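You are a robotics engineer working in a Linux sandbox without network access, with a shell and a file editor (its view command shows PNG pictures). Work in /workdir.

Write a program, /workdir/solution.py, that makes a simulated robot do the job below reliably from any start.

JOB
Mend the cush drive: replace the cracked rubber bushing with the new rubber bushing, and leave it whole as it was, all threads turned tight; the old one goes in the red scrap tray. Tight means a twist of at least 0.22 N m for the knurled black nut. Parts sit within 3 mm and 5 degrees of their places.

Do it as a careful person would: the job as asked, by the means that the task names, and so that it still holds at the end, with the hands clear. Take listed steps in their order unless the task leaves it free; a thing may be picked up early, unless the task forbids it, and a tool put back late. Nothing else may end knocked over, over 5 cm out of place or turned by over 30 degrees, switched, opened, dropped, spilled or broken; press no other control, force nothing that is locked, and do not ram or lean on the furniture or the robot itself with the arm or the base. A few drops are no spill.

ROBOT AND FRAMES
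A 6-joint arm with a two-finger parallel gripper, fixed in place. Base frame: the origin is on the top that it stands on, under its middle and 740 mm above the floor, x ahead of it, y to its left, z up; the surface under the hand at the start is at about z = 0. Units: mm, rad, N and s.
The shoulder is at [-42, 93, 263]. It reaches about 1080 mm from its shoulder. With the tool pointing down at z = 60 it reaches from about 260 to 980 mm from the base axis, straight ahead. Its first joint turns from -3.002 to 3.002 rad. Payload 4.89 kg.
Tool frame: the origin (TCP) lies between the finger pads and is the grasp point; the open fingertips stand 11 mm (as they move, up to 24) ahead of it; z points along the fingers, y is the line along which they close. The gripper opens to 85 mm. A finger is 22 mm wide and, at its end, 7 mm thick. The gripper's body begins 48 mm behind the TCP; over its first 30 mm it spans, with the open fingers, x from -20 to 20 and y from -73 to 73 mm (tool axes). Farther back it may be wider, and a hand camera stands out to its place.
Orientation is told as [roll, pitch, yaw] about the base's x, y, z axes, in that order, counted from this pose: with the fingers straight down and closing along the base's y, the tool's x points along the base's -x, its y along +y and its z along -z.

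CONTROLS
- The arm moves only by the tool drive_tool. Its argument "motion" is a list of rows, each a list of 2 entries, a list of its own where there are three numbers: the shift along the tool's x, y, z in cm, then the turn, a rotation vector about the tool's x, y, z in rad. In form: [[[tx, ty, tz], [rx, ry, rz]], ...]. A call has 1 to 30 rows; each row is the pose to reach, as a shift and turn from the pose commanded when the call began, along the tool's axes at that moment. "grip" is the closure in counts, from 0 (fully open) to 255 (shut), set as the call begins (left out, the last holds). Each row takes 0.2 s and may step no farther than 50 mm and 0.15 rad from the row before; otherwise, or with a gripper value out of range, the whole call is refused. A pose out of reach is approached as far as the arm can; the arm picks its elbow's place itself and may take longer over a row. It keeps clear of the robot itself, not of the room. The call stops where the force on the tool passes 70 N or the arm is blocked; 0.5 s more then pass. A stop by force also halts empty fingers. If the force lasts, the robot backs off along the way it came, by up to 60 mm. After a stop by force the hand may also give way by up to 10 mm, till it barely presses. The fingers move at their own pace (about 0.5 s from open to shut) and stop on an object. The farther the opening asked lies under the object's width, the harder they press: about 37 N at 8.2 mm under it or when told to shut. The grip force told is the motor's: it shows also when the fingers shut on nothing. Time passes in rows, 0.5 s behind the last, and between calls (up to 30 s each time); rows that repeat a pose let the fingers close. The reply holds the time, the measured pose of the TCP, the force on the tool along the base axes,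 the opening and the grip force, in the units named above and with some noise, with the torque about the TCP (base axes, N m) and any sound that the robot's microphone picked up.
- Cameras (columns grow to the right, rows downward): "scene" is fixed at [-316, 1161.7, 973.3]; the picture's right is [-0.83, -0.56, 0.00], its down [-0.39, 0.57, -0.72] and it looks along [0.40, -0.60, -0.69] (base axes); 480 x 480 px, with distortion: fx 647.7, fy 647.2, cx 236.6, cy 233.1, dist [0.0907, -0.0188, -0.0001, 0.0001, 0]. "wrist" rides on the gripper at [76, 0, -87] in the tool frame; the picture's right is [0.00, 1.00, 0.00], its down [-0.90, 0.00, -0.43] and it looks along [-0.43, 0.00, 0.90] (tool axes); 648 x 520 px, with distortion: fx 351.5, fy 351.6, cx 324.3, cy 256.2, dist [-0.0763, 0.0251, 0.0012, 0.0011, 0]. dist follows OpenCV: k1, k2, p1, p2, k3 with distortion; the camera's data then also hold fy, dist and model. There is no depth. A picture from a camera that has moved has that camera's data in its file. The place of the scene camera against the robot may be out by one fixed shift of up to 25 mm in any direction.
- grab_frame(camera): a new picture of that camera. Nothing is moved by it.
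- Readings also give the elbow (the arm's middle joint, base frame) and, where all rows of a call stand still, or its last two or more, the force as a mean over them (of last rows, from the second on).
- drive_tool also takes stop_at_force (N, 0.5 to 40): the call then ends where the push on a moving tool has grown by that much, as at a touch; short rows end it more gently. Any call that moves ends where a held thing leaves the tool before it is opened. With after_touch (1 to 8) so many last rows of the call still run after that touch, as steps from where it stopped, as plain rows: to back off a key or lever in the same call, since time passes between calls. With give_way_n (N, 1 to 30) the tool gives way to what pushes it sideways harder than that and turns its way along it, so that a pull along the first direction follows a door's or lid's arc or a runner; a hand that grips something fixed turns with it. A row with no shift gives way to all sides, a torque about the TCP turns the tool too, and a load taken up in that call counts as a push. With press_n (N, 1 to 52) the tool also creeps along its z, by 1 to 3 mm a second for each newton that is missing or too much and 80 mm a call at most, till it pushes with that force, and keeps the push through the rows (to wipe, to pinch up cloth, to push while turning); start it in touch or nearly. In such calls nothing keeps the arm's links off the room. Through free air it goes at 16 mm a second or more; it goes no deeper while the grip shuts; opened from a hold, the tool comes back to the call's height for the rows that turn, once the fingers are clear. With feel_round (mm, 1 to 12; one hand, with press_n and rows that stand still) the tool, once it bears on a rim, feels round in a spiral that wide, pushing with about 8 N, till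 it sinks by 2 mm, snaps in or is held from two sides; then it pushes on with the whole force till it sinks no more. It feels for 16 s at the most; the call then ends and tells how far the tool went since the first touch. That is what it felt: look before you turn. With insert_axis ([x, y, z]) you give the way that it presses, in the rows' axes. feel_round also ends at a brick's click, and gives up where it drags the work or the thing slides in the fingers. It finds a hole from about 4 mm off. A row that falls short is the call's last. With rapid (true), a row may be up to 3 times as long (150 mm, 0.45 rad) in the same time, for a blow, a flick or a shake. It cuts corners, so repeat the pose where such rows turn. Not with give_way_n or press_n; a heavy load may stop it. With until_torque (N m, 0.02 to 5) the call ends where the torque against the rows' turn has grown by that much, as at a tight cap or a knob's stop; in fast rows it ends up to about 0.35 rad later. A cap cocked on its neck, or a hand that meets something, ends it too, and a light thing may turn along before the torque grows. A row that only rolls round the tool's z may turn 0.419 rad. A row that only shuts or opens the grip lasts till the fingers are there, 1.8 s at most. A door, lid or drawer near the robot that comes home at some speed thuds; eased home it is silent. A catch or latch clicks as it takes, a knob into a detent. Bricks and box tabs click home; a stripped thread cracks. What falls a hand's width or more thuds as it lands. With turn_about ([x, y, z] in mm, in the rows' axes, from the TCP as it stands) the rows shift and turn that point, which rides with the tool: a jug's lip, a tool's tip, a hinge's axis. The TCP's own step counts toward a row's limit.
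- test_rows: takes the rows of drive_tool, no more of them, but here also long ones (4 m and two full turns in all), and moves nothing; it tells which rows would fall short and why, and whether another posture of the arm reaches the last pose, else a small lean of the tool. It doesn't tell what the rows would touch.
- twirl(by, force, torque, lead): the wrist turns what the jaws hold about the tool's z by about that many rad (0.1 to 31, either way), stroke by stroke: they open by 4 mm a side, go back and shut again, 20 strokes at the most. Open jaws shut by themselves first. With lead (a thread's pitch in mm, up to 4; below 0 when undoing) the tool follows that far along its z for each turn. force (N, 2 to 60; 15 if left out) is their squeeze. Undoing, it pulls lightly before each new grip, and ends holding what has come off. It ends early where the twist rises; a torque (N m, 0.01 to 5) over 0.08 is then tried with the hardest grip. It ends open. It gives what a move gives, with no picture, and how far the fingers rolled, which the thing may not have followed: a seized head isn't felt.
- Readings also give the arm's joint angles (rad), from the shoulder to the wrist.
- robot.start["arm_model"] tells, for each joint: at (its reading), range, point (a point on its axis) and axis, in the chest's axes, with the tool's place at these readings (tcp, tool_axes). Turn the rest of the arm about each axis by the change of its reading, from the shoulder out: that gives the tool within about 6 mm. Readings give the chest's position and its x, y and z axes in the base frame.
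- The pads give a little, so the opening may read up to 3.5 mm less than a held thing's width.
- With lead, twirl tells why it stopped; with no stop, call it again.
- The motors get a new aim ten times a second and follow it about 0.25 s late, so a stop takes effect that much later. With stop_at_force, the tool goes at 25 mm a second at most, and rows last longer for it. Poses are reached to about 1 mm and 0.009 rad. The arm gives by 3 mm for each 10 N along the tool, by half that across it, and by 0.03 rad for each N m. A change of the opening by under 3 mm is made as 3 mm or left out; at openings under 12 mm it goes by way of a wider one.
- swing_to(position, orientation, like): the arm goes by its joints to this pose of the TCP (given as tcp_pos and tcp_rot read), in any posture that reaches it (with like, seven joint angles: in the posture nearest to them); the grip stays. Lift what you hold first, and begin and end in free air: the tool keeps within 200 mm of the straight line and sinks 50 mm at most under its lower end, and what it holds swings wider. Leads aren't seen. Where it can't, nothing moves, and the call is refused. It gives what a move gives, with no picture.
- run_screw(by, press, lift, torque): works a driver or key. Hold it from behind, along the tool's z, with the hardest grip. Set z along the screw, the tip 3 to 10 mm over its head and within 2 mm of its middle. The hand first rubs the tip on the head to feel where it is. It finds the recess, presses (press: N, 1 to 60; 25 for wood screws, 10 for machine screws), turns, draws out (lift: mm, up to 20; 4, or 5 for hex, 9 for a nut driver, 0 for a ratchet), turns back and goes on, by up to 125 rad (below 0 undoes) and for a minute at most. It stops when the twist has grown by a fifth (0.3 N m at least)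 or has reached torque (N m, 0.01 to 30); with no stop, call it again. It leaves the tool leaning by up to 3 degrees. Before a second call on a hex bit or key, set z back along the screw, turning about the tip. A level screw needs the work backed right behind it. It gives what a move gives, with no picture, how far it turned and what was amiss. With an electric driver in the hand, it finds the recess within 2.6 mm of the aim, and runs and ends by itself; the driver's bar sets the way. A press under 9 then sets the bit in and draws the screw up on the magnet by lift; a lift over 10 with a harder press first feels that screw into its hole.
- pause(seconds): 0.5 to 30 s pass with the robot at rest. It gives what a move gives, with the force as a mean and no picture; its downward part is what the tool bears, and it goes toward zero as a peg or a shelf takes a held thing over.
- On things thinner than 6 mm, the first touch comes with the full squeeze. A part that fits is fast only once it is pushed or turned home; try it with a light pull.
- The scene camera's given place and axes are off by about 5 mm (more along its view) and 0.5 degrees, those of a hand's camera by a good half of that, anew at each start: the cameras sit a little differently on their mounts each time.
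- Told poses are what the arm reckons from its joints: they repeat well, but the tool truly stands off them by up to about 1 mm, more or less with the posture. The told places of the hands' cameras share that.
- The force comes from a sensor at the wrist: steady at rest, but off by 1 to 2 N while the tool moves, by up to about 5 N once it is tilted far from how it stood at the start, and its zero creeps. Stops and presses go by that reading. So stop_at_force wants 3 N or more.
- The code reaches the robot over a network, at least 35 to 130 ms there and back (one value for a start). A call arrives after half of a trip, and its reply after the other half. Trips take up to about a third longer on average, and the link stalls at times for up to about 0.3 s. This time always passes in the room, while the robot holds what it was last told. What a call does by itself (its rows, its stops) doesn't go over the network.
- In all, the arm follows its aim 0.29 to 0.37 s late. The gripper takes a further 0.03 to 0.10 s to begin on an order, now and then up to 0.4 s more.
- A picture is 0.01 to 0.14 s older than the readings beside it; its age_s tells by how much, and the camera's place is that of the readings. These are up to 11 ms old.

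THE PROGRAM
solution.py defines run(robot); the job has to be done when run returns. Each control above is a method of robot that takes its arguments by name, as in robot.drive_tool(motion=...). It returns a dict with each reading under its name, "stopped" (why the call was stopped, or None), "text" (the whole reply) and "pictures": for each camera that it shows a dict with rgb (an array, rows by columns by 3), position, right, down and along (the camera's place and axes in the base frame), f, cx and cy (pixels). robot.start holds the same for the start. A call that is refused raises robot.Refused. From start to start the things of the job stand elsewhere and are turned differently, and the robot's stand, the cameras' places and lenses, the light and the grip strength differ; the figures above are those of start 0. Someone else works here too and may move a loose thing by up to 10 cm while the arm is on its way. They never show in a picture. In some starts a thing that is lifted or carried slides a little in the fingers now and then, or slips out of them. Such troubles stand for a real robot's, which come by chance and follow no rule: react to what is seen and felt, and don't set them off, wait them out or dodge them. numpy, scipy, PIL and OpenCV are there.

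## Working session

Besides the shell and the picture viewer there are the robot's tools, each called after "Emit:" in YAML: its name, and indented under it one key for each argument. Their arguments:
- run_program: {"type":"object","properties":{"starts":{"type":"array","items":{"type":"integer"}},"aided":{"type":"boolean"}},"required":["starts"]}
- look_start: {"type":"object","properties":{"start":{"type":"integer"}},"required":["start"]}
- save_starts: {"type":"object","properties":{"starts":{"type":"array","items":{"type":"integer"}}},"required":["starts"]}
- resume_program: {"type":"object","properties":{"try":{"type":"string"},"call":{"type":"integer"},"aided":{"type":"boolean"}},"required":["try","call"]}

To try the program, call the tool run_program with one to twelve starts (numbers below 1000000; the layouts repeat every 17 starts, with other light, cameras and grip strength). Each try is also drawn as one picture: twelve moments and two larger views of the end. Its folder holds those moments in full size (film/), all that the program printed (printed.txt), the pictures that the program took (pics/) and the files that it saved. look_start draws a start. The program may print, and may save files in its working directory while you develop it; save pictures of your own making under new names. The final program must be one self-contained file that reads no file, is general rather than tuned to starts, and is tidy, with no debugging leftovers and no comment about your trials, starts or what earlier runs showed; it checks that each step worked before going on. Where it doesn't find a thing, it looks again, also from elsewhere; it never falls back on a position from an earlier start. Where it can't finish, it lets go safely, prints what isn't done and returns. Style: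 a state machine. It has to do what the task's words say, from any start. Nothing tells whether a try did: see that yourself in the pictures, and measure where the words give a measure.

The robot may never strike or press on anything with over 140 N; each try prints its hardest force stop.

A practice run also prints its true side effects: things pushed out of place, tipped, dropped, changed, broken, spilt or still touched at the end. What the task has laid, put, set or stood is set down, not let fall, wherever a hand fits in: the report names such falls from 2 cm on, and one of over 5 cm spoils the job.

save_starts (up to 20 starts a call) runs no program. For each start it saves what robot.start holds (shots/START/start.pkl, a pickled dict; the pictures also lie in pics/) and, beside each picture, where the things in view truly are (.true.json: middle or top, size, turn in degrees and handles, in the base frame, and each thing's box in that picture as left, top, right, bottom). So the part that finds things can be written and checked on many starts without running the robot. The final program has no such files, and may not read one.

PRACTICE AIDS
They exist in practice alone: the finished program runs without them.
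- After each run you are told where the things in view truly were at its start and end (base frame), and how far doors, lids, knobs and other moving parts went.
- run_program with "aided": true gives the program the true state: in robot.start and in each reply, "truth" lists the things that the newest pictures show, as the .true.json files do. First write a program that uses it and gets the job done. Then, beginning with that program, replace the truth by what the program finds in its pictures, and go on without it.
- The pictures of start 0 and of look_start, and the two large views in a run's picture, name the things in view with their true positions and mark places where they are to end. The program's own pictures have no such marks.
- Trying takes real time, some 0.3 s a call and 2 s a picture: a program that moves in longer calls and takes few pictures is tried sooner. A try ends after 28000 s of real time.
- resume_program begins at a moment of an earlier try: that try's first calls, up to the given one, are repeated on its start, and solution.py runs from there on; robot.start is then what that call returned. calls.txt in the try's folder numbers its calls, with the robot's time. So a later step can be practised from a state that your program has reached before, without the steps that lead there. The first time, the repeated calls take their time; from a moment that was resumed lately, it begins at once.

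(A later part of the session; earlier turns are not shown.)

```bash
cd /workdir && sed -n 1,400p src/e_job.py
```

```text
# ---------------------------------------------------------------------------------------------------- the job

class Place(Enum):
    HOME = 'home in the drive'
    PERCHED = 'on its seat, but not home'
    BENCH = 'on the bench'
    TRAY = 'in the scrap tray'
    ASTRAY = 'wherever it has fallen'
    HAND = 'in the hand'
    LOST = 'out of sight'


class State(Enum):
    FIND_DRIVE = auto()
    TRUE_CAMERA = auto()
    SURVEY = auto()
    NEXT_MOVE = auto()
    FIND_CRACKED = auto()
    FIND_TRAY = auto()
    SEARCH = auto()
    UNSCREW = auto()
    TAKE_OUT = auto()
    PICK_UP = auto()
    FISH_OUT = auto()
    TAKE_LEANING = auto()
    TAKE_ASLANT = auto()
    TIP_OVER = auto()
    PARK = auto()
    SCRAP = auto()
    FIT = auto()
    START_THREAD = auto()
    TIGHTEN = auto()
    REVIEW = auto()
    RECOVER = auto()
    GIVE_UP = auto()
    DONE = auto()


@dataclass(eq=False)
class Part:
    name: str
    shape: Shape
    place: Place = Place.HOME
    xy: np.ndarray = None      # where it was last seen or let go
    foot: float = 0.0
    yaw: float = 0.0
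    stance: Stance = Stance.UPRIGHT
    tries: int = 0


class Job:
    MOST_TRIES = 24            # reviews and mishaps, for each part

    def __init__(self, robot):
        self.robot = robot
        self.arm = Arm(robot)
        self.nut = Part('nut', NUT)
        self.collar = Part('collar', COLLAR)
        self.carrier = Part('sprocket carrier', CARRIER)
        self.cracked = Part('cracked bushing', BUSHING)
        self.new = Part('new bushing', BUSHING, Place.LOST)
        self.parts = [self.nut, self.collar, self.carrier, self.cracked, self.new]
        self.moves = [(self.nut, Place.BENCH), (self.collar, Place.BENCH), (self.carrier, Place.BENCH),
                      (self.cracked, Place.TRAY), (self.new, Place.HOME), (self.carrier, Place.HOME),
                      (self.collar, Place.HOME), (self.nut, Place.HOME)]
        self.lookout = self.axle = self.drive_yaw = self.pocket = self.tray = self.bench = None
        self.views = []            # from the last look round the drive
        self.views_before = []     # the same from before the present move
        self.snags = []            # places where a finger met something during the present move
        self.misses = []           # places where its part was fished for in vain
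        self.leaning = None        # the carrier's hub and axis, if it has fallen and leans on something
        self.leaning_views = []
        self.hang = 0.0            # how far the held part's foot is under the TCP
        self.held_yaw = 0.0        # the held part's yaw less the tool's
        self.held_middle = None    # the middle of a part that is held aslant, in the tool's axes
        self.nut_is_tight = False

    def run(self, state=State.FIND_DRIVE):
        while state is not State.DONE:
            try:
                state = getattr(self, state.name.lower())()
            except (Trouble, self.robot.Refused) as trouble:
                print(f'{state.name} ({self.part.name}): {trouble}')
                self.part.tries += 1
                if state is State.GIVE_UP:
                    state = State.DONE
                elif self.bench is None or self.part.tries > self.MOST_TRIES + 4:
                    state = State.GIVE_UP
                else:
                    state = State.RECOVER

    # Choosing ways, places and yaws

    @property
    def part(self):
        return self.moves[0][0]

    @property
    def goal(self):
        return self.moves[0][1]

    @property
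    def seat(self):
        return self.pocket if self.part.shape is BUSHING else self.axle

    @property
    def others_on_the_bench(self):
        return [part for part in self.parts if part.place is Place.BENCH and part is not self.part]

    @property
    def held_foot(self):
        return self.arm.position[2] - self.hang

    def carry(self, xy, foot, yaw):
        """Takes the held part to a place, no higher over the drive and the bench than it has to be."""
        arm, part = self.arm, self.part
        corners = [arm.aim[:2], xy]
        start, end = distance(corners, self.axle)
        between_pins = part is self.carrier and min(start, end) < 5 and part.stance is Stance.UPRIGHT
        if between_pins:
            side = direction(corners[int(end > start)] - self.axle)
            corners.insert(1, self.axle + 60 * heading(side + wrap(self.drive_yaw - side, QUARTER)))
        line = spaced(corners, 3)
        away = distance(line, self.axle)
        feet = np.interp(away, *np.transpose(part.shape.way))
        if not between_pins and (away.min() < 38 or part.shape is not BUSHING or part.stance is not Stance.UPRIGHT):
            feet = np.maximum(feet, np.interp(away - part.shape.radius, (33, 48), (AXLE_TOP + 9, 0)))
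        if end < start:
            arm.rise_to(feet[0] + self.hang)
            arm.turn_to(xy, yaw)
        arm.follow([arm.aim, *at_height(line, feet + self.hang), at_height(xy, foot + self.hang)])
        arm.turn_to(xy, yaw)

    def free_spot(self, opening, poses=((0, 0),)):
        """A place on the bench for the present part, and a yaw at which the hand has room there in some poses.

        The best place is left to the carrier. That goes to the left or right of the drive, where the hand can lean.
        """
        arm, places = self.arm, self.bench.places
        handy = np.where(arm.reaches_easily(places), 0, -np.inf)
        beyond = (places - self.axle) @ heading(direction(self.axle - arm.pivot))
        handy_for_carrier = handy - 100 * (abs(beyond) > 0.6 * distance(places, self.axle))
        taken = [(part.xy, part.shape.radius + 5) for part in self.others_on_the_bench] + [(xy, 10) for xy in self.snags]
        if self.part is self.carrier:
            spots = self.bench.good_spots(CARRIER.radius, handy_for_carrier, taken)
        else:
            if self.cracked.place is Place.HOME and self.carrier.place is Place.HOME:
                taken.append((self.bench.good_spots(CARRIER.radius, handy_for_carrier, taken)[0], CARRIER.radius + 5))
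            spots = self.bench.good_spots(28, handy, taken)
        choices = [(spot, *self.roomiest(spot, arm.yaw + EVERY_WAY, opening, poses)) for spot in spots]
        return min(choices, key=lambda choice: max(choice[2], 0.3))[:2]

    def in_range(self, xy, yaws, margin=0.15):
        return abs(self.arm.wrist_for(xy, yaws)) < self.arm.wrist_range - margin

    def easiest(self, xy, yaws):
        """Of several yaws, the one within the wrist's range that takes the least turning."""
        return yaws[np.argmin(abs(self.arm.wrist_for(xy, yaws) - self.arm.wrist) - 10 * self.in_range(xy, yaws))]

    def posts(self, z):
        """The round things that a hand with its TCP at this height may meet, as xy, radius and top."""
        posts = [(self.axle, 15, AXLE_TOP)] + [(xy, 4, z) for xy in self.snags]
        posts += [(part.xy, part.shape.radius, part.shape.height) for part in self.others_on_the_bench]
        if z < POCKET_RIM:
            posts += [(self.axle, HUB_RADIUS, POCKET_RIM), (self.axle, CARRIER.radius, CARRIER.seat + BOLT_HEIGHT)]
        elif self.part.shape is BUSHING:
            posts += [(xy, BUSHING.radius, BUSHING.seat + BUSHING.height)
                      for xy in bolt_places(self.axle, self.drive_yaw) if distance(xy, self.pocket) > 1]
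        return posts

    def crowding(self, xy, z, yaws, opening, lean, shift):
        """For each yaw, how near the hand and the arm come to other things at a part: each touch counts for 1."""
        arm = self.arm
        tcps = at_height(xy + (shift + PINCH * np.sin(lean)) * heading(yaws), z)
        middles, radii = arm.outline(tcps, yaws, lean, opening)
        places, heights = middles[..., :2], middles[..., 2]
        gaps = [np.maximum(distance(places, post) - radius, heights - top) for post, radius, top in self.posts(z)]
        gaps.append(np.maximum(abs(inset(self.tray, places) - 4) - 4, heights - TRAY_HEIGHT))
        gaps += self.bench.gaps(middles, xy, self.part.shape.radius)
        feasible = self.in_range(xy, yaws, 0.15 + lean ** 2 / 2) & (arm.reaches_easily(places[:, -3]) | (lean == 0))
        return np.exp((radii - np.min(gaps, 0)) / 4).sum(1) + 1e9 * ~feasible

    def roomiest(self, xy, yaws, opening, poses=((0, 0),), z=FINGERTIPS, shift=0.0):
        """Of several yaws for the hand at a part, the easiest among the least crowded, and its crowding.

        A pose that the hand has to take there is a turn from that yaw and a lean.
        """
        crowding = sum(self.crowding(xy, z, yaws + turn, opening, lean, shift) for turn, lean in poses)
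        return self.easiest(xy, yaws[crowding < 1.1 * crowding.min() + 0.01]), crowding.min()

    def seat_yaw(self):
        """The tool's yaw for taking the present part out of the drive or putting it in."""
        part = self.part
        if part.shape is BUSHING:
            return direction(self.axle - self.pocket)
        if part is self.carrier:
            if part.place is Place.HAND:
                return self.drive_yaw - self.held_yaw
            return self.easiest(self.axle, part.yaw + QUARTER * np.arange(4))
        return self.arm.yaw_for(self.axle, -STROKE / 2) if part is self.nut else self.arm.yaw

    def pick_yaw(self, xy):
        """The tool's yaw for taking the present part from the bench, and the crowding there."""
        yaws = self.arm.yaw + EVERY_WAY
        if self.part is self.carrier:
            turns = QUARTER * np.arange(4)
            yaws = self.part.yaw + turns[self.in_range(self.axle, self.drive_yaw + turns)]
        return self.roomiest(xy, yaws, self.part.shape.opening, z=self.part.shape.grip)

    # Looking

    def look_from(self, xy, z, yaw):
        with suppress(Trouble):
            self.arm.go(xy, z, yaw)
        return self.arm.look()

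    def look_round(self):
        self.arm.rise_to(OVER_THE_DRIVE)
        self.arm.open_to(85)
        return [self.look_from(self.lookout, z, self.arm.yaw_for(self.lookout, wrist)) for z, wrist in LOOKOUTS]

    def look_farther(self):
        """Yields views of the bench from all round the drive, and takes them into its map."""
        views = list(self.views)
        for angle in EVERY_WAY[::4]:
            xy = self.arm.within_reach(self.axle + 220 * heading(angle))
            for _ in range(2):
                yaw = self.easiest(xy, self.arm.yaw + np.array([QUARTER, -QUARTER]))
                views.append(self.look_from(xy, LOOKOUT_HEIGHT, yaw))
            self.bench = Bench(self.axle, views)
            yield from views[-2:]

    def take_stock(self, views):
        self.views, self.bench = views, Bench(self.axle, views)
        self.tray = find_tray(views, self.axle, 450)

    def sightings(self, view, part, centre, reach):
        """Yields the places where a view shows the part on the bench, the nearest to the centre first."""
        carrier = part is self.carrier
        places = sprocket_places(view, centre, reach, 0, 3, 0.3) if carrier else blobs(view, part.shape, centre, reach)
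        others = [other for other in self.others_on_the_bench if other is not part]
        for xy in sorted(places, key=lambda place: distance(place, centre)):
            if not self.arm.reaches(xy) or not carrier and distance(xy, self.axle) < DRIVE_RADIUS + 30:
                continue
            if carrier:
                xy, yaw = carrier_pose(view, xy, 0) or (xy, np.nan)
                yield Sighting(xy, yaw=part.yaw + wrap(yaw - part.yaw, QUARTER))
            elif amid_wood(view, xy, part.shape.radius) and all(distance(xy, other.xy) > other.shape.radius
                                                                for other in others):
                yield from filter(None, [make_out(view, part.shape, xy)])

    def inspect(self, xy):
        """Looks closely at the bench for the present part, and follows it till it shows right under the hand."""
        arm, part = self.arm, self.part
        for _ in range(4):
            yaw, _ = self.pick_yaw(xy)
            arm.go(xy, part.shape.height + (135 if part is self.carrier else 85), yaw)
            seen = next(self.sightings(arm.look(), part, xy, 125), None)
            if seen is None:
                break
            moved, xy = distance(seen.xy, xy), seen.xy
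            if not np.isnan(seen.yaw):
                known = part.stance is seen.stance is Stance.LYING
                part.yaw += wrap(seen.yaw - part.yaw, part.shape.lookalike if known else TURN)
                part.xy, part.foot, part.stance = xy, 0.0, seen.stance
                if moved < 10:
                    part.place = Place.BENCH
                    return True
        return False

    def look_into(self, xy):
        """Whether the present part really is near xy, as seen from high above first. Notes how it stands."""
        arm, part = self.arm, self.part
        above = arm.within_reach(xy)
        if part is not self.carrier:
            view = self.look_from(above, LOOKOUT_HEIGHT, arm.yaw)
            return any(self.inspect(seen.xy) for seen in self.sightings(view, part, xy, 40))
        views = [self.look_from(above, LOOKOUT_HEIGHT, arm.yaw_for(above, wrist)) for wrist in (-2.1, 0, 2.1)]
        axes = np.vstack([[0, 0, 1], at_height(0.7 * heading(self.drive_yaw + QUARTER * np.arange(4)), 0.7)])
        self.leaning = fit_leaning(views, [(at_height(xy, z) + 40 * axis, axis) for z in (10, 50, 95) for axis in axes])
        if self.leaning is None:
            return False
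        hub, axis = self.leaning
        if axis[2] > np.cos(0.08) and hub[2] < CARRIER.height + 8:
            return self.inspect(hub[:2])
        part.place, part.xy, part.stance, self.leaning_views = Place.ASTRAY, hub[:2], Stance.LYING, views
        return True

    def may_lie_at(self, places):
        """Whether a fallen part could be fetched from these places, and has not been missed there time and again."""
        misses = sum(distance(places, xy) < 20 for xy in self.misses)
        return self.arm.reaches(places) & (self.bench.lookup(self.bench.from_edge, places) > -15) & (misses < 3)

    def locate(self):
        """Works out from the last look round where the present part is."""
        part, shape = self.part, self.part.shape
        foot = on_seat(self.views, shape, self.seat)
        if foot is not None:
            home = foot < shape.seat + 2.5 and (part is not self.nut or self.nut_is_tight)
            part.place, part.xy, part.foot = Place.HOME if home else Place.PERCHED, self.seat, foot
            part.stance = Stance.UPRIGHT
            return
        part.place = Place.LOST
        if part is self.carrier:
            return
        body = np.concatenate([[*self.seat, z] + shape.radius * OUTWARD for z in (shape.seat, shape.seat + shape.height)])
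        for view, before in zip(self.views, self.views_before):
            view.compare(before, *(('brown', body) if part is self.cracked else ('plain', body[:1])))
        middle = find_stray(self.views, self.axle, self.may_lie_at)
        if middle is None:
            return
        xy, z = middle[:2], middle[2]
        away, in_tray = distance(xy, self.axle), inset(self.tray, xy) > 5
        if part is self.cracked or in_tray or away < PLATE_RADIUS or not self.inspect(xy):
            part.place, part.xy, part.stance = Place.TRAY if in_tray else Place.ASTRAY, xy, Stance.LYING
            part.foot = z - 14 if z > POCKET_RIM else 0.0

    # Handling

    def hover(self, yaw):
        """Brings the open fingers to just above the present part."""
        part, arm = self.part, self.arm
        arm.move(at_height(part.xy, part.foot + part.shape.height + FINGERTIPS + 6), turn=wrap(yaw - arm.yaw))

    def grasp(self):
        """Lowers the open fingers round the present part and shuts them."""
        part, shape, arm = self.part, self.part.shape, self.arm
        z = part.foot + shape.grip
        if shape is BUSHING and part.place is not Place.BENCH:
            z = max(z, POCKET_RIM + FINGERTIPS + 1)
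        self.reach_down(z, 2.5)
        if not arm.shut_on(shape.width):
            raise Trouble('the fingers missed it')
        self.hang, self.held_yaw = arm.position[2] - part.foot, part.yaw - arm.yaw

    def reach_down(self, z, slack):
        if self.arm.feel(self.arm.position[2] - z, 7) and self.arm.position[2] > z + slack:
            self.note_snags()
            raise Trouble('the fingers met something on their way down')

    def note_snags(self):
        arm = self.arm
        self.snags += list(arm.position[:2] + heading(arm.yaw + QUARTER) * [[1], [-1]] * (arm.width / 2 + 4))

    def shut_on_anyhow(self):
        """Shuts the fingers on the present part, and works out from their opening how it lies between them."""
        arm, part = self.arm, self.part
        if not arm.shut_on(28, give_or_take=17):
            self.misses.append(part.xy)
            raise Trouble('the fingers missed it')
        across = QUARTER * (abs(arm.width - part.shape.height) < abs(arm.width - part.shape.width))
        self.held_yaw = across + np.pi * (np.cos(part.yaw - arm.yaw - across) < 0)
        self.hang = max(arm.position[2] - part.foot, FINGERTIPS) + 6
        return not across

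    def lift_out(self, rise, force):
        if self.arm.feel(-rise, force):
            raise Trouble('it sticks')
        self.part.place = Place.HAND

    def let_go(self, spread=12):
        """Opens the fingers, and rises clear of the part."""
        arm, part = self.arm, self.part
        part.place, part.xy, part.yaw = Place.LOST, arm.position[:2], arm.yaw + self.held_yaw
        arm.open_to(arm.width + spread)
        arm.move(arm.position + [0, 0, 45], lean=arm.lean)

    def set_down(self, xy, yaw, floor):
        """Lowers the held part till it stands, and lets go."""
        self.carry(xy, floor + 45, yaw)
        if not self.arm.feel(66, 4, gently=27) or self.held_foot > floor + 20:
            self.snags.append(xy)
            raise Trouble('it did not come to stand where it should')
        self.let_go()

    def pull_test(self):
        """Whether the thread holds the nut against a light pull."""
        self.arm.roll(0, hold=2)
        resting = self.arm.force[2]
        self.arm.roll(0, 2.0, hold=3)
        holds = self.arm.force[2] < resting - 2.0
        self.arm.roll(0, -2.0)
        return holds

    def regrip(self, wrist, lightly=False):
        """Lets go of the nut on the axle and takes it again with the wrist at this angle."""
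        self.arm.open_to(NUT.opening, roll=wrist - self.arm.wrist)
        if not self.arm.shut_on(NUT.width, lightly=lightly):
            raise Trouble('the fingers missed it')

    def peak_twist(self):
        """Turns the nut on by small steps in the full grip, till the twist is high enough. Gives the highest felt."""
        self.regrip(min(self.arm.wrist, 0.0))
        peak = 0.0
        for _ in range(20):
            self.arm.roll(0.04, hold=2)
            peak = max(peak, self.arm.reply['torque'][2])
            if peak >= TIGHTEN_TO:
```

```bash
cd /workdir && sed -n 400,780p src/e_job.py; cat src/z_tail.py
```

```text
            if peak >= TIGHTEN_TO:
                break
        return peak

    def line_up_carrier(self):
        """The turn that brings the held carrier's pins over the bushings."""
        arm = self.arm
        _, bolts = find_bolts(arm.look(), arm.position[:2], self.held_foot)
        sides = [bolts[index] - bolts[(index + 1) % 4] for index in bolts if (index + 1) % 4 in bolts]
        if not sides:
            return 0.0
        turn = np.mean([wrap(self.drive_yaw - direction(side), QUARTER) for side in sides])
        print('dbg line up', len(sides), round(turn, 3))
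        return turn if abs(turn) > 0.02 else 0.0

    # The states

    def find_drive(self):
        """Goes above what looks like the sprocket. If nothing does, the hand feels its way to other viewpoints."""
        arm = self.arm
        home, bearing = arm.position[:2], direction(arm.position[:2] - arm.pivot)
        vantages = [home] + [arm.pivot + 480 * heading(bearing + side) for side in (0, 0.7, -0.7)]
        for vantage in [None] + vantages:
            if vantage is None:
                views = [View(self.robot.start['pictures']['scene'])]
            else:
                arm.rise_to(500)
                arm.move(at_height(vantage, 500), stop_at_force=8)
                views = [arm.look(), View(self.robot.grab_frame(camera='scene')['pictures']['scene'])]
            guesses = [xy for view in views for xy in sprocket_places(view, (0, 0), 900, CARRIER.seat, 5)]
            for guess in filter(arm.reaches, guesses):
                view = self.look_from(guess, LOOKOUT_HEIGHT, arm.yaw)
                for xy in sprocket_places(view, guess, 60, CARRIER.seat, 2):
                    pose = carrier_pose(view, xy, CARRIER.seat)
                    if pose:
                        self.axle, self.drive_yaw = pose
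                        return State.TRUE_CAMERA
        raise Trouble('the drive was not found')

    def true_camera(self):
        """Finds the drive's exact place, and the camera's on the hand, from views of the bolts from all sides."""
        arm = self.arm
        self.lookout = self.axle
        self.views = self.look_round()
        views = list(self.views)
        for wrist in (None, -1.0, 1.0, 2.8):
            if wrist is not None:
                views.append(self.look_from(self.lookout, 250, arm.yaw_for(self.lookout, wrist)))
            for _ in range(2):
                sightings = []
                for view in views:
                    view.remount(arm.camera_error)
                    for xy in sprocket_places(view, self.axle, 20, CARRIER.seat, 2)[:1]:
                        for bolt in find_bolts(view, xy, CARRIER.seat)[1].values():
                            index = distance(bolt_places(xy, self.drive_yaw), bolt[:2]).argmin()
                            sightings.append((view, index, view.project(bolt)))
                arm.camera_error, self.axle, self.drive_yaw, miss = fit_camera(sightings, self.axle, self.drive_yaw)
            if len(sightings) >= 14 and miss < 0.7:
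                return State.SURVEY
        raise Trouble('the pictures of the drive do not agree with each other')

    def survey(self):
        """Maps the bench, and notes where the parts are."""
        self.take_stock([view.remount(self.arm.camera_error) for view in self.views])
        self.views_before = self.views
        for part in self.nut, self.collar, self.carrier:
            part.xy, part.foot, part.yaw = self.axle, part.shape.seat, self.drive_yaw
        seen = [sighting.xy for view in self.views for sighting in self.sightings(view, self.new, self.axle, 400)]
        if seen:
            self.new.place, self.new.xy = Place.BENCH, max(seen, key=lambda xy: np.sum(distance(seen, xy) < 6))
        return State.NEXT_MOVE

    def next_move(self):
        """Strikes off the present move if it is done, and else picks its next step from where the part is."""
        part = self.part
        if part.place is self.goal:
            if len(self.moves) == 1:
                print('The cush drive is mended.')
                return State.DONE
            self.moves.pop(0)
            self.views_before, self.snags, self.misses = self.views, [], []
            return State.NEXT_MOVE
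        if part.place is Place.HAND:
            return {Place.BENCH: State.PARK, Place.TRAY: State.SCRAP, Place.HOME: State.FIT}[self.goal]
        if part.tries > self.MOST_TRIES:
            return State.GIVE_UP
        if part is self.cracked and self.pocket is None:
            return State.FIND_CRACKED
        if part is self.cracked and self.tray is None:
            return State.FIND_TRAY
        if part.place in (Place.HOME, Place.PERCHED):
            return State.UNSCREW if part is self.nut else State.TAKE_OUT
        if part.place in (Place.ASTRAY, Place.TRAY):
            return State.TAKE_LEANING if part is self.carrier else State.FISH_OUT
        return State.PICK_UP if part.place is Place.BENCH else State.SEARCH

    def find_cracked(self):
        """Picks out the bushing whose rubber has gone brown."""
        pockets = bolt_places(self.axle, self.drive_yaw)
        views = self.views
        for margin in 0.2, 0.08:
            warmth = [np.median([face_tone(view, BUSHING, at_height(xy, BUSHING.seat))[0] for view in views])
                      for xy in pockets]
            print('dbg warmth', np.round(warmth, 2).tolist())
            second, first = np.sort(warmth)[-2:]
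            if first > second + margin:
                self.pocket = self.cracked.xy = pockets[np.argmax(warmth)]
                self.cracked.foot = BUSHING.seat
                return State.NEXT_MOVE
            views = [self.look_from(self.axle, 190, self.drive_yaw + turn) for turn in QUARTER * np.arange(4)]
        print('None of the bushings looks cracked.')
        return State.GIVE_UP

    def find_tray(self):
        for view in self.look_farther():
            self.tray = find_tray([view], self.axle, 600)
            if self.tray is not None:
                return State.NEXT_MOVE
        print('The scrap tray is nowhere to be seen.')
        return State.GIVE_UP

    def search(self):
        """Looks closely at all that might be the part: near its last place first, and then farther out."""
        part = self.part
        last, ruled_out = self.axle if part.xy is None else part.xy, []
        for view in chain(self.views, self.look_farther()):
            for seen in self.sightings(view, part, last, 600):
                if all(distance(seen.xy, xy) > 30 for xy in ruled_out):
                    if self.look_into(seen.xy):
                        return State.NEXT_MOVE
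                    ruled_out.append(seen.xy)
        part.tries += self.MOST_TRIES // 2
        raise Trouble('it is nowhere to be seen within reach')

    def unscrew(self):
        arm, nut = self.arm, self.nut
        arm.open_to(NUT.opening)
        arm.go(self.axle, OVER_THE_DRIVE, arm.yaw_for(self.axle, STROKE / 2))
        self.hover(arm.yaw)
        self.grasp()
        self.nut_is_tight = False
        for stroke in range(15):
            if stroke:
                self.regrip(STROKE / 2)
            arm.roll(-STROKE, PITCH * STROKE / TURN)
            nut.foot += PITCH * STROKE / TURN
            if nut.foot > NUT.seat + 8.5 and not self.pull_test():
                self.lift_out(AXLE_TOP + 4 - self.held_foot, 12)
                return State.NEXT_MOVE
        raise Trouble('it does not come off')

    def take_out(self):
        arm, part = self.arm, self.part
        if part is self.carrier and part.place is Place.PERCHED:
            poses = filter(None, (carrier_pose(view, self.axle, part.foot) for view in self.views))
            part.yaw += next((wrap(yaw - part.yaw, QUARTER) for _, yaw in poses), 0.0)
        arm.open_to(part.shape.opening - 2 * (part.shape is BUSHING))
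        arm.go(self.seat, OVER_THE_DRIVE, self.seat_yaw())
        self.hover(arm.yaw)
        self.grasp()
        self.lift_out(part.shape.entry + 4 - part.foot, 40)
        return State.NEXT_MOVE

    def pick_up(self):
        arm, part = self.arm, self.part
        arm.open_to(part.shape.opening + 2)
        if not self.inspect(part.xy):
            raise Trouble('it is not where it was')
        if part.stance is not Stance.UPRIGHT:
            return State.TAKE_ASLANT
        if part is not self.carrier and self.pick_yaw(part.xy)[1] > CRAMPED:
            return State.FISH_OUT
        self.hover(arm.yaw + wrap(part.yaw - arm.yaw, QUARTER) * (part is self.carrier))
        foot, share = match_edges(arm.look(), part.shape, at_height(part.xy, 0), 6)
        print('dbg hover', round(share, 2), foot[:2] - part.xy)
        if share < 0.3 or distance(foot[:2], part.xy) > 3:
            raise Trouble('it has been moved')
        self.grasp()
        part.place = Place.HAND
        return State.NEXT_MOVE

    def fish_out(self):
        """Takes a part however it lies, leaning the hand if need be. One that is still needed goes to the bench first."""
        arm, part = self.arm, self.part
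        opening, z = 2 * part.shape.radius + 20, part.foot + FINGERTIPS
        ways = []
        for lean, shift in product((0, 0.25, -0.25, 0.5, -0.5), (0, 4, -4, 8, -8)):
            yaw, crowding = self.roomiest(part.xy, EVERY_WAY, opening, [(0, lean)], z, shift)
            ways.append((crowding + (4 * lean) ** 2 + shift ** 2 / 32, yaw, lean, shift))
        _, yaw, lean, shift = min(ways)
        print('dbg fish', np.round(min(ways), 2).tolist())
        xy = part.xy + (shift + PINCH * np.sin(lean)) * heading(yaw)
        arm.open_to(opening)
        arm.go(xy, OVER_THE_DRIVE, yaw)
        arm.move(arm.aim, lean=lean)
        if arm.feel(arm.position[2] - z + 10, 6, gently=26):
            arm.roll(0, 1.5)
        self.note_snags()
        self.shut_on_anyhow()
        if z < POCKET_RIM and distance(part.xy, self.axle) < HUB_RADIUS + part.shape.radius + 6:
            arm.feel(12, 12, way=unit(at_height(unit(part.xy - self.axle), 0.3)))
        self.lift_out(60 if lean else 30, 15)
        return self.by_way_of_the_bench()

    def take_leaning(self):
        """Takes the carrier by its hub from where it leans, with the hand leaning likewise."""
        arm, (hub, axis) = self.arm, self.leaning
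        yaws = EVERY_WAY[(abs(heading(EVERY_WAY + QUARTER) @ axis[:2]) < 0.4) & (heading(EVERY_WAY) @ axis[:2] > -0.25)]
        banks, wrists = abs(heading(yaws + QUARTER) @ axis[:2]), abs(arm.wrist_for(hub + 200 * axis, yaws))
        yaw = yaws[np.argmin(banks + 3 * np.maximum(wrists - 2, 0))]
        arm.open_to(CARRIER.opening - 2)
        arm.go(hub[:2] + 90 * axis[:2], max(OVER_THE_DRIVE, hub[2] + 100), yaw)
        for back in 90, 55, 32:
            along, across = heading(yaw + np.array([0, QUARTER])) @ axis[:2]
            arm.move(hub + back * axis, lean=np.arctan2(along, axis[2]), bank=-np.arcsin(across),
                     turn=wrap(yaw - arm.yaw))
            if back > 32:
                self.leaning_views.append(arm.look())
                self.leaning = fit_leaning(self.leaning_views, [self.leaning])
                if self.leaning is None:
                    raise Trouble('it has been moved')
                hub, axis = self.leaning
        arm.feel(32 + CARRIER.height - CARRIER.grip, 4, gently=12, way=-axis)
        if not arm.shut_on(CARRIER.width):
            raise Trouble('the fingers missed it')
        self.hang = CARRIER.grip + 3
        arm.feel(20, 25, way=axis)
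        self.lift_out(max(CARRIER.way[0][1] + self.hang - arm.position[2], 20), 25)
        arm.move(arm.aim)
        return self.by_way_of_the_bench()

    def by_way_of_the_bench(self):
        """Has a part that sits anyhow in the fingers set down first, if it is to be fitted."""
        if self.goal is Place.HOME:
            self.moves.insert(0, (self.part, Place.BENCH))
        return State.NEXT_MOVE

    def take_aslant(self):
        """Takes a part that is not upright with the hand leaning. If that won't do, it is laid down handier first."""
        arm, part, shape = self.arm, self.part, self.part.shape
        lying, opening = part.stance is Stance.LYING, shape.opening + 4
        yaws = part.yaw + (np.array([0] if shape is NUT else [0, np.pi]) if lying else EVERY_WAY)
        yaw, crowding = self.roomiest(part.xy, yaws, opening, [(0, TAKING_LEAN)])
        print('dbg take', round(crowding, 2))
        if crowding > CRAMPED:
            return State.FISH_OUT
        middle = at_height(part.xy, shape.radius if lying else shape.height / 2)
        tcp = middle - PINCH * tool_axes(0, TAKING_LEAN, yaw)[:, 2]
        tcp[2] = max(tcp[2], FINGERTIPS + 3)
        arm.open_to(opening)
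        arm.go(part.xy, 150, yaw)
        arm.move(tcp + [0, 0, 90], lean=TAKING_LEAN)
        self.reach_down(tcp[2], 6)
        by_its_width = self.shut_on_anyhow()
        self.held_middle = (middle - arm.position) @ arm.axes
        self.lift_out(45, 15)
        return State.TIP_OVER if by_its_width else self.by_way_of_the_bench()

    def tip_over(self):
        """Sets the held part down with the hand leaning the other way, which gives it a quarter turn towards upright."""
        arm, part = self.arm, self.part
        lying = part.stance is Stance.LYING
        lean = TAKING_LEAN + (1.16 if lying else 1.52)
        arm.move(arm.position + [0, 0, 20])
        spot, yaw = self.free_spot(arm.width + 24, [(0, lean)] + [(0, TAKING_LEAN)] * (not lying))
        print('dbg leave', round(self.roomiest(spot, np.array([yaw]), arm.width + 24, [(0, lean)])[1], 2), 'wrist', round(arm.wrist_for(spot, yaw), 1))
        self.carry(spot, 66, yaw)
        arm.move(at_height(spot, 100) - tool_axes(0, lean, yaw) @ self.held_middle, lean=lean)
        if not arm.feel(100, 5, gently=30) or (arm.position + arm.axes @ self.held_middle)[2] > 32:
            self.snags.append(spot)
            raise Trouble('it did not come down to the bench')
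        part.stance, self.held_yaw = Stance.UPRIGHT if lying else Stance.LYING, 0.0
        self.let_go(spread=16)
        self.withdraw()
        return State.REVIEW

    def park(self):
        """Sets the held part down; a lying one in such a way that it can be taken aslant."""
        lying = self.part.stance is Stance.LYING and self.part is not self.carrier
        self.set_down(*self.free_spot(self.part.shape.opening, [(0, 0)] + [(self.held_yaw, TAKING_LEAN)] * lying), 0)
        return State.REVIEW

    def scrap(self):
        self.set_down(self.tray.mean(0), self.arm.yaw, 4)
        return State.REVIEW

    def fit(self):
        """Lowers the held part onto its seat. Where it catches, it is twisted, and then felt round, under a light push."""
        arm, part, shape = self.arm, self.part, self.part.shape
        self.carry(self.seat, shape.entry + 9, self.seat_yaw())
        turn = self.line_up_carrier() if part is self.carrier else 0.0
        arm.move(at_height(self.seat, shape.entry + self.hang + 9), turn=turn)
        for remedy in (None, 'twist', 'twist', 'feel round'):
            if remedy == 'feel round':
                arm.roll(0, hold=2, press_n=12, feel_round=4)
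            elif remedy == 'twist' and part is not self.carrier:
                angles = np.copysign([0, 0.15, 0.3, 0.45, 0.6, 0.45, 0.3, 0.15, 0], -arm.wrist)
                arm.drive([(np.zeros(3), [0, 0, angle]) for angle in angles], press_n=8)
            if self.held_foot > shape.home:
                arm.feel(self.held_foot - shape.seat + 4, 10 if part is self.carrier else 5, gently=12)
            if self.held_foot < shape.home:
                break
        else:
            if part is not self.nut:
                raise Trouble('it does not go home')
        if part is self.nut:
            return State.START_THREAD
        self.let_go(spread=10)
        if shape is BUSHING:
            arm.open_to(0)
            arm.feel(arm.position[2] - (shape.seat + shape.height + FINGERTIPS - 6), 12, gently=12)
        return State.REVIEW

    def start_thread(self):
        """Turns the nut under a light push till the thread holds it."""
        arm = self.arm
        for attempt in range(3):
            if attempt:
                arm.roll(-STROKE, press_n=3)
            arm.roll(STROKE, press_n=5)
            arm.roll(0, 1.5)
            if self.pull_test():
                self.nut.place = Place.PERCHED
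                return State.TIGHTEN
        raise Trouble('it does not take the thread')

    def tighten(self):
        """Runs the nut down in a grip that slips before it strains, and then draws it tight."""
        arm = self.arm
        arm.open_to(NUT.opening)
        arm.move(at_height(self.axle, NUT.seat + NUT.grip + 7))
        for _ in range(12):
            self.regrip(-STROKE / 2, lightly=True)
            if arm.roll(STROKE, -PITCH * STROKE / TURN, until_torque=0.12) and self.peak_twist() > TIGHT + 0.06:
                self.nut_is_tight = True
                self.let_go()
                return State.REVIEW
        raise Trouble('it does not come tight')

    def review(self):
        self.part.tries += 1
        self.take_stock(self.look_round())
        if self.seat is not None:
            self.locate()
        return State.NEXT_MOVE

    def withdraw(self):
        """Opens the fingers a little and rises till the hand is upright and clear of the drive."""
        arm = self.arm
        arm.open_to(arm.width + 8)
        with suppress(Trouble):
            arm.move(arm.position + [0, 0, 40], lean=arm.lean, bank=arm.bank)
        arm.move(at_height(arm.position[:2], max(arm.position[2], OVER_THE_DRIVE)))

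    def recover(self):
        """Backs out. A part that is still in the hand and did not fit is set down, to be taken afresh."""
        arm, part = self.arm, self.part
        if not (arm.holding and part.place is Place.HAND):
            self.withdraw()
            return State.REVIEW
        arm.feel(-40, 40)
        arm.move(arm.position + [0, 0, 20])
        return self.by_way_of_the_bench()

    def give_up(self):
        for part, goal in self.moves:
            print(f'Not done: the {part.name} was to be {goal.value}, and is {part.place.value}.')
        if self.arm.holding and self.part.place is Place.HAND:
            self.arm.feel(self.held_foot + 10, 5)
        self.withdraw()
        return State.DONE


def run(robot):
    Job(robot).run()
```

```bash
cd /workdir && cat mk.py dev.py tv.py tr.sh /tmp/ed.py; ls; ls runs 2>/dev/null | tail -30
```

```text
"""mk.py [final] | [stop=STATE] [resume=runs/xxx:call] [patch=file]"""
import sys, glob
src=''.join(open(f).read() for f in sorted(glob.glob('/workdir/src/*.py')))
a=dict(x.split('=') if '=' in x else (x,1) for x in sys.argv[1:])
if 'final' not in a:
    cfg=''
    if 'stop' in a: cfg+=f"_STOP_AT = {a['stop']!r}\n"
    if 'drop' in a:
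        n,seed,*p=a['drop'].split(','); cfg+=f"_DROP = {dict(n=int(n),seed=int(seed),p=dict(zip(['nut','collar','sprocket carrier','cracked bushing','new bushing'],map(float,p))))!r}\n"
    if 'resume' in a:
        r,c=a['resume'].split(':'); f=glob.glob(f'/workdir/runs/{r}*/**/state_{c}.txt',recursive=True)[0]
        cfg+=f"_RESUME = ({c}, {open(f).read()!r})\n"
    src+=open('/workdir/dev.py').read().replace('#CONFIG\n',cfg)
    if 'patch' in a: src+='\n'+open(a['patch']).read()
else:
    src=''.join(l for l in src.splitlines(True) if not l.lstrip().startswith("print('dbg"))
compile(src,'s','exec'); open('/workdir/solution.py','w').write(src); print(len(src.split('\n')),'lines')


# ======== development wrapper ========
import json as _json, pickle as _pickle, base64 as _b64, zlib as _zlib, time as _time, traceback as _tb
np.set_printoptions(precision=1, suppress=True, linewidth=200)
_STOP_AT = None
_RESUME = None
_DROP = None
#CONFIG
_TRACE = open('trace.txt', 'w')
_print = print


def _trace(*a):
    _print(*a, file=_TRACE, flush=True)


def print(*a):
    _trace(*a)
    if str(a[0]).split(' ')[0] != 'dbg': _print(*a)


_NAMES = {'nut': 'knurled black nut', 'collar': 'axle collar', 'sprocket carrier': 'gold sprocket carrier',
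          'cracked bushing': 'cracked rubber bushing', 'new bushing': 'new rubber bushing'}


class _Spy:
    def __init__(s, robot):
        s.r = robot; s.start = robot.start; s.Refused = robot.Refused; s.n = _RESUME[0] if _RESUME else 0
        s.job = None; s.state = ''; s.last = robot.start; s.log = open('log.jsonl', 'w'); s.moves = open('moves.jsonl', 'w')
        s.rng = np.random.default_rng(int(np.asarray(robot.start['pictures']['wrist']['rgb'])[::40, ::40].sum()) + (_DROP or {}).get('seed', 0)) if robot.start.get('pictures') and 'wrist' in robot.start['pictures'] else np.random.default_rng(1)
        s.drop_in = None; s.drops = 0

    def raw(s, **kw):
        s.n += 1
        return s.r.drive_tool(**kw)

    def inject(s, kw):
        """Test rig for the recovery: lets the part fall somewhere on its way."""
        j = s.job
        if s.drop_in is None or not j.arm.holding or set(kw) != {'motion'}: return None
        P = np.array([[0, 0, 0]] + [m[0] for m in kw['motion']]) * 10
        D = np.cumsum(np.linalg.norm(np.diff(P, axis=0), axis=1))
        if D[-1] < s.drop_in:
            s.drop_in -= D[-1]; return None
        k = int(np.searchsorted(D, s.drop_in)); f = (D[k] - s.drop_in) / max(np.linalg.norm(P[k + 1] - P[k]), 1e-6)
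        last = [((P[k + 1] * (1 - f) + P[k] * f) / 10).tolist(), kw['motion'][k][1]]
        r = s.raw(motion=kw['motion'][:k] + [last, last])
        near = distance(r['tcp_pos'][:2], j.axle) < 110
        tilt = s.rng.uniform(0, 0.9) * (j.part is not j.carrier) * (r['tcp_pos'][2] > (170 if near else 70)) * (s.rng.random() < _DROP.get('tilt', .7))
        rows = [[[0, 0, 0], [0, float(a), 0]] for a in np.linspace(0, tilt, 8)[1:]]
        if tilt: s.raw(motion=rows)
        s.raw(motion=[[[0, 0, 0], [0, 0, 0]]] * 3, grip=closure(r['width'] + 8))
        if tilt: s.raw(motion=[[m[0], [0, -m[1][1], 0]] for m in rows])
        r = dict(s.raw(motion=[[[0, 0, 0], [0, 0, 0]]], grip=255)); r['stopped'] = 'rig'
        s.drop_in = None; s.drops += 1
        print(f"RIG dropped {j.part.name} at r{distance(r['tcp_pos'][:2], j.axle):.0f} foot{r['tcp_pos'][2] - j.hang:.0f} tilt{tilt:.2f}")
        return r

    def __getattr__(s, name):
        def call(**kw):
            r = s.inject(kw) if name == 'drive_tool' and _DROP else None
            if r is None:
                s.n += 1
                r = getattr(s.r, name)(**kw)
            j = s.job
            if name == 'grab_frame':
                T = r.get('truth', [])
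                s.log.write(_json.dumps(dict(n=s.n, state=s.state, part=j.part.name, goal=j.goal.name, cam=kw['camera'],
                    tcp=list(s.last['tcp_pos']), rot=list(s.last['tcp_rot']), width=s.last['width'], err=list(j.arm.camera_error),
                    off=list(j.arm.camera_offset), hang=j.hang, axle=None if j.axle is None else list(j.axle), yaw=j.drive_yaw,
                    pocket=None if j.pocket is None else list(j.pocket), moves=len(j.moves), truth=T), default=float) + '\n')
                s.log.flush()
                me = [t for t in T if t['name'] == _NAMES[j.part.name]]
                _trace(f'  {s.n} PIC', *[(t['centre'], t['yaw'], t['tilt']) for t in me])
            else:
                s.last = r
                s.moves.write(_json.dumps(dict(n=s.n, state=s.state, part=j.part.name, tcp=r['tcp_pos'], rot=r['tcp_rot'], w=r['width'], held=j.arm.holding,
                    truth={t['name']: [t['centre'], t['yaw'], t['tilt']] for t in r.get('truth', []) if 'centre' in t}), default=float) + '\n'); s.moves.flush()
                extra = [l[:230] for l in r['text'].split('\n') if not l.startswith(('chest', 'elbow', 'joint', 'clock', 'tcp_', 'contact_f', 'mean f', 'torque', 'width', 'finger_f', 'stopped in row', 'stops so far'))]
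                st = r['stopped']
                st = '' if not st else 'TOUCH' if 'changed by as much' in st else 'TORQUE' if 'torque grew' in st else st
                o = {k: v for k, v in kw.items() if k != 'motion'}
                _trace(f"  {s.n} t{r['clock']} {len(kw.get('motion', []))}r {o or ''} p{r['tcp_pos']} r{r['tcp_rot']} q{r['joint angles'][-1]:.1f} F{r.get('mean force', r['contact_force'])} T{r['torque'][2]} w{r['width']} {st} {extra or ''}".replace(', ', ','))
            return r
        return call


def run(robot):
    spy = _Spy(robot)
    if _RESUME:
        job = Job.__new__(Job); job.__dict__, armdict = _load(_RESUME[1]); state = State.NEXT_MOVE
        job.robot = spy; job.arm = Arm.__new__(Arm); job.arm.__dict__ = armdict; job.arm.robot = spy
        if 'tcp_pos' in robot.start: job.arm.reply = robot.start
        spy.last = job.arm.reply; spy.job = job
        job.take_stock(job.look_round()); job.views_before = job.views
    else:
        job = Job(spy); state = State.FIND_DRIVE
    spy.job = job
    for st in State:
        name = st.name.lower()
        if hasattr(job, name):
            def wrapped(f=getattr(job, name), st=st):
                p = job.part
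                if st is State.NEXT_MOVE:
                    if not job.arm.holding: open(f'state_{spy.n}.txt', 'w').write(_dump(job))
                    _trace(f'-- {p.name} {p.place.name} {p.stance.name} {p.xy} foot {p.foot:.1f} yaw {np.degrees(p.yaw):.0f} goal {job.goal.name} tries {p.tries} (after call {spy.n})')
                else:
                    spy.state = st.name
                    _trace(f'== {st.name} {p.name} (after call {spy.n})')
                    if _STOP_AT and st.name == _STOP_AT: return State.DONE
                    spy.drop_in = None
                    if _DROP and st.name in ('PARK', 'SCRAP', 'FIT') and spy.drops < _DROP['n'] and p.tries < 10 and spy.rng.random() < _DROP['p'].get(p.name, 0):
                        spy.drop_in = spy.rng.uniform(5, 230) + (100 if st.name == 'FIT' and p is not job.new else 0)
                t0 = _time.process_time()
                out = f()
                if _time.process_time() - t0 > 6: _trace('dbg cpu', round(_time.process_time() - t0, 1))
                if st is State.SURVEY:
                    _trace('axle', job.axle.round(2).tolist(), 'yaw', round(np.degrees(job.drive_yaw), 2), 'cam', job.arm.camera_error[:3], job.arm.camera_error[3:] * 1000, 'tray', None if job.tray is None else job.tray.mean(0), 'new', job.new.xy)
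                return out
            setattr(job, name, wrapped)
    try:
        job.run(state)
    except Exception:
        print(_tb.format_exc())


def _dump(job):
    def enc(v):
        if isinstance(v, Part): return ('P', job.parts.index(v))
        if isinstance(v, Place): return ('L', v.name)
        if isinstance(v, (list, tuple)): return ('l' if isinstance(v, list) else 't', [enc(x) for x in v])
        if isinstance(v, (View, Bench)): return ('v', None)
        return ('v', v)
    parts = [{k: (x.name if isinstance(x, Enum) else [NUT, COLLAR, CARRIER, BUSHING].index(x) if isinstance(x, Shape) else x) for k, x in p.__dict__.items()} for p in job.parts]
    d = {k: enc(v) for k, v in job.__dict__.items() if k not in ('robot', 'arm') and not callable(v)}
    arm = {k: v for k, v in job.arm.__dict__.items() if k != 'robot'}
    arm['reply'] = {k: v for k, v in arm['reply'].items() if k not in ('pictures', 'truth')}
    return _b64.b64encode(_zlib.compress(_pickle.dumps((parts, d, arm)))).decode()


def _load(text):
    parts, d, arm = _pickle.loads(_zlib.decompress(_b64.b64decode(text)))
    P = [Part(**{**p, 'shape': [NUT, COLLAR, CARRIER, BUSHING][p['shape']], 'place': Place[p['place']], 'stance': Stance[p['stance']]}) for p in parts]
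    def dec(e):
        k, v = e
        if k == 'P': return P[v]
        if k == 'L': return Place[v]
        if k in 'lt': return (list if k == 'l' else tuple)(dec(x) for x in v)
        return v
    return {k: dec(v) for k, v in d.items()}, arm
"""offline helpers"""
import json, glob, pickle, numpy as np, cv2, os
np.set_printoptions(precision=2,suppress=True,linewidth=170)
_src=''.join(open(f).read() for f in sorted(glob.glob('/workdir/src/[a-y]_*.py')))
exec(compile(_src,'main','exec'))
def loadpic(path):
    path=path.replace('.png','')
    d=json.load(open(path+'.json')); d['rgb']=cv2.imread(path+'.png')[:,:,::-1].copy(); return d
def truth(s):
    return {t['name']:t for f in ('scene','wrist') for t in json.load(open(f'/workdir/shots/{s}/pics/000_{f}.true.json'))['things']}
def classes(v):
    im=np.zeros(v.rgb.shape,np.float32)
    for k,c in (('wood',(60,90,130)),('red',(0,0,255)),('gold',(0,220,255)),('plain',(255,255,255))):
        im+=getattr(v,k)[...,None]*np.array(c,np.float32)
    return np.clip(im,0,255).astype(np.uint8)
from mont import mont
SH={'nut':NUT,'collar':COLLAR,'sprocket carrier':CARRIER,'cracked bushing':BUSHING,'new bushing':BUSHING,'':NUT}
NAMES = {'nut': 'knurled black nut', 'collar': 'axle collar', 'sprocket carrier': 'gold sprocket carrier','cracked bushing': 'cracked rubber bushing', 'new bushing': 'new rubber bushing','':'knurled black nut'}
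def runlog(r):
    d=glob.glob(f'/workdir/runs/{r}*')[0] if not os.path.isdir(r) else r
    L=[json.loads(l) for l in open(d+'/log.jsonl')]
    F=sorted([f for f in glob.glob(d+'/pics/*.png') if not os.path.basename(f).startswith('000')],key=lambda f:int(os.path.basename(f).split('_')[0]))
    k=0
    for l in L:
        while k<len(F):
            f=F[k]; k+=1
            if l['cam'] not in os.path.basename(f): continue
            if l['cam']=='scene': l['file']=f; break
            j=json.load(open(f[:-4]+'.json'))
            if distance(np.array(l['tcp'])+tool_axes(*l['rot'])@[76,0,-87],j['position'])<15: l['file']=f; break
    L=[l for l in L if 'file' in l]
    for l in L: l['dir']=d; l['T']={t['name']:t for t in l['truth']}
    return {l['n']:l for l in L}
def getview(l,err=None):
    pic=loadpic(l['file'])
    tcp=np.array(l['tcp']); v=View(pic,tcp+View(pic).axes@np.array(l['off']))
    v.last_row=v.project(tcp+tool_axes(*l['rot'])@[13,0,FINGERTIPS])[1]
    return v.remount(np.array(l['err'] if err is None else err))
def over(v,shape,feet,half=55,s=4,g=.7):
    c=v.project(feet[0]+[0,0,shape.height/2 if shape is not CARRIER else 42]).round().astype(int); im=cv2.copyMakeBorder(v.rgb[...,::-1],200,200,200,200,0)
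    im=im[c[1]+200-half:c[1]+200+half,c[0]+200-half:c[0]+200+half]; im=cv2.resize((255*(im/255.)**g).astype(np.uint8),None,fx=s,fy=s,interpolation=cv2.INTER_CUBIC)
    for foot,col in zip(feet,((0,255,0),(0,0,255),(255,0,0))):
        for e,o in [(e,OUTWARD) for e in shape.edges]:
            for u in (v.project(foot+e.radius*o+[0,0,e.height])-c+half+.5)*s-.5: cv2.circle(im,(int(round(u[0])),int(round(u[1]))),1,col,-1)
    return im

def radii(v,sh,foot):
    out=[]
    for e in sh.edges:
        r=np.arange(e.radius-2,e.radius+2,.1); p=np.array([v.sample(v.channels[e.channel],foot+x*OUTWARD+[0,0,e.height])[0] for x in r])
        d=e.sign*(p[4:]-p[:-4]); out.append(round(float(np.median(r[2:-2][d.argmax(0)])),2))
    return out
def crop(l,c3,half=45,size=240,g=.7,img=None):
    v=getview(l); c=v.project(np.array(c3,float)).round().astype(int); c=np.clip(c,-100,700)
    im=cv2.copyMakeBorder(v.rgb[...,::-1] if img is None else img(v),300,300,300,300,0)[c[1]+300-half:c[1]+300+half,c[0]+300-half:c[0]+300+half]
    return cv2.resize((255*(im/255.)**g).astype(np.uint8),(size,size),interpolation=cv2.INTER_CUBIC)
def sheet(ims,n,out='view/a.png'):
    ims=list(ims); ims+=[ims[0]*0]*(-len(ims)%n); cv2.imwrite(out,np.vstack([np.hstack(ims[i:i+n]) for i in range(0,len(ims),n)]))
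#!/bin/bash
# tr.sh RUN [FROM]: the trace without the moves of reviews
awk "/${2:-==}/,0" runs/$1*/trace.txt | awk '/== REVIEW/{r=1} /^== [^R]|^--/{r=0} !(r && /^  [0-9]/)' | grep -v "dbg lying" | sed "s/stopped in row/row/; s/'stop_at_force'/'f'/" | cut -c1-${3:-170}
import sys
def rep(f, a, b, n=1):
    p='/workdir/src/'+f; s=open(p).read()
    assert s.count(a)==n, (f, s.count(a), a[:70])
    open(p,'w').write(s.replace(a,b))
an.py
dev.py
exp.py
explib.py
mk.py
mont.py
pics
queue.txt
runs
shots
slips.py
solution.py
src
src_v1
src_v2
start0
tr.sh
tv.py
view
vis0.py
036_start44
036_start45
036_start46
036_start47
037_start30
037_start31
037_start33
037_start35
037_start37
037_start39
037_start40
037_start44
037_start45
037_start46
038_start31
038_start33
038_start35
038_start37
038_start39
038_start40
038_start45
038_start46
039_start33
039_start35
040_start33
040_start37
040_start39
040_start44
040_start46
040_start47
```

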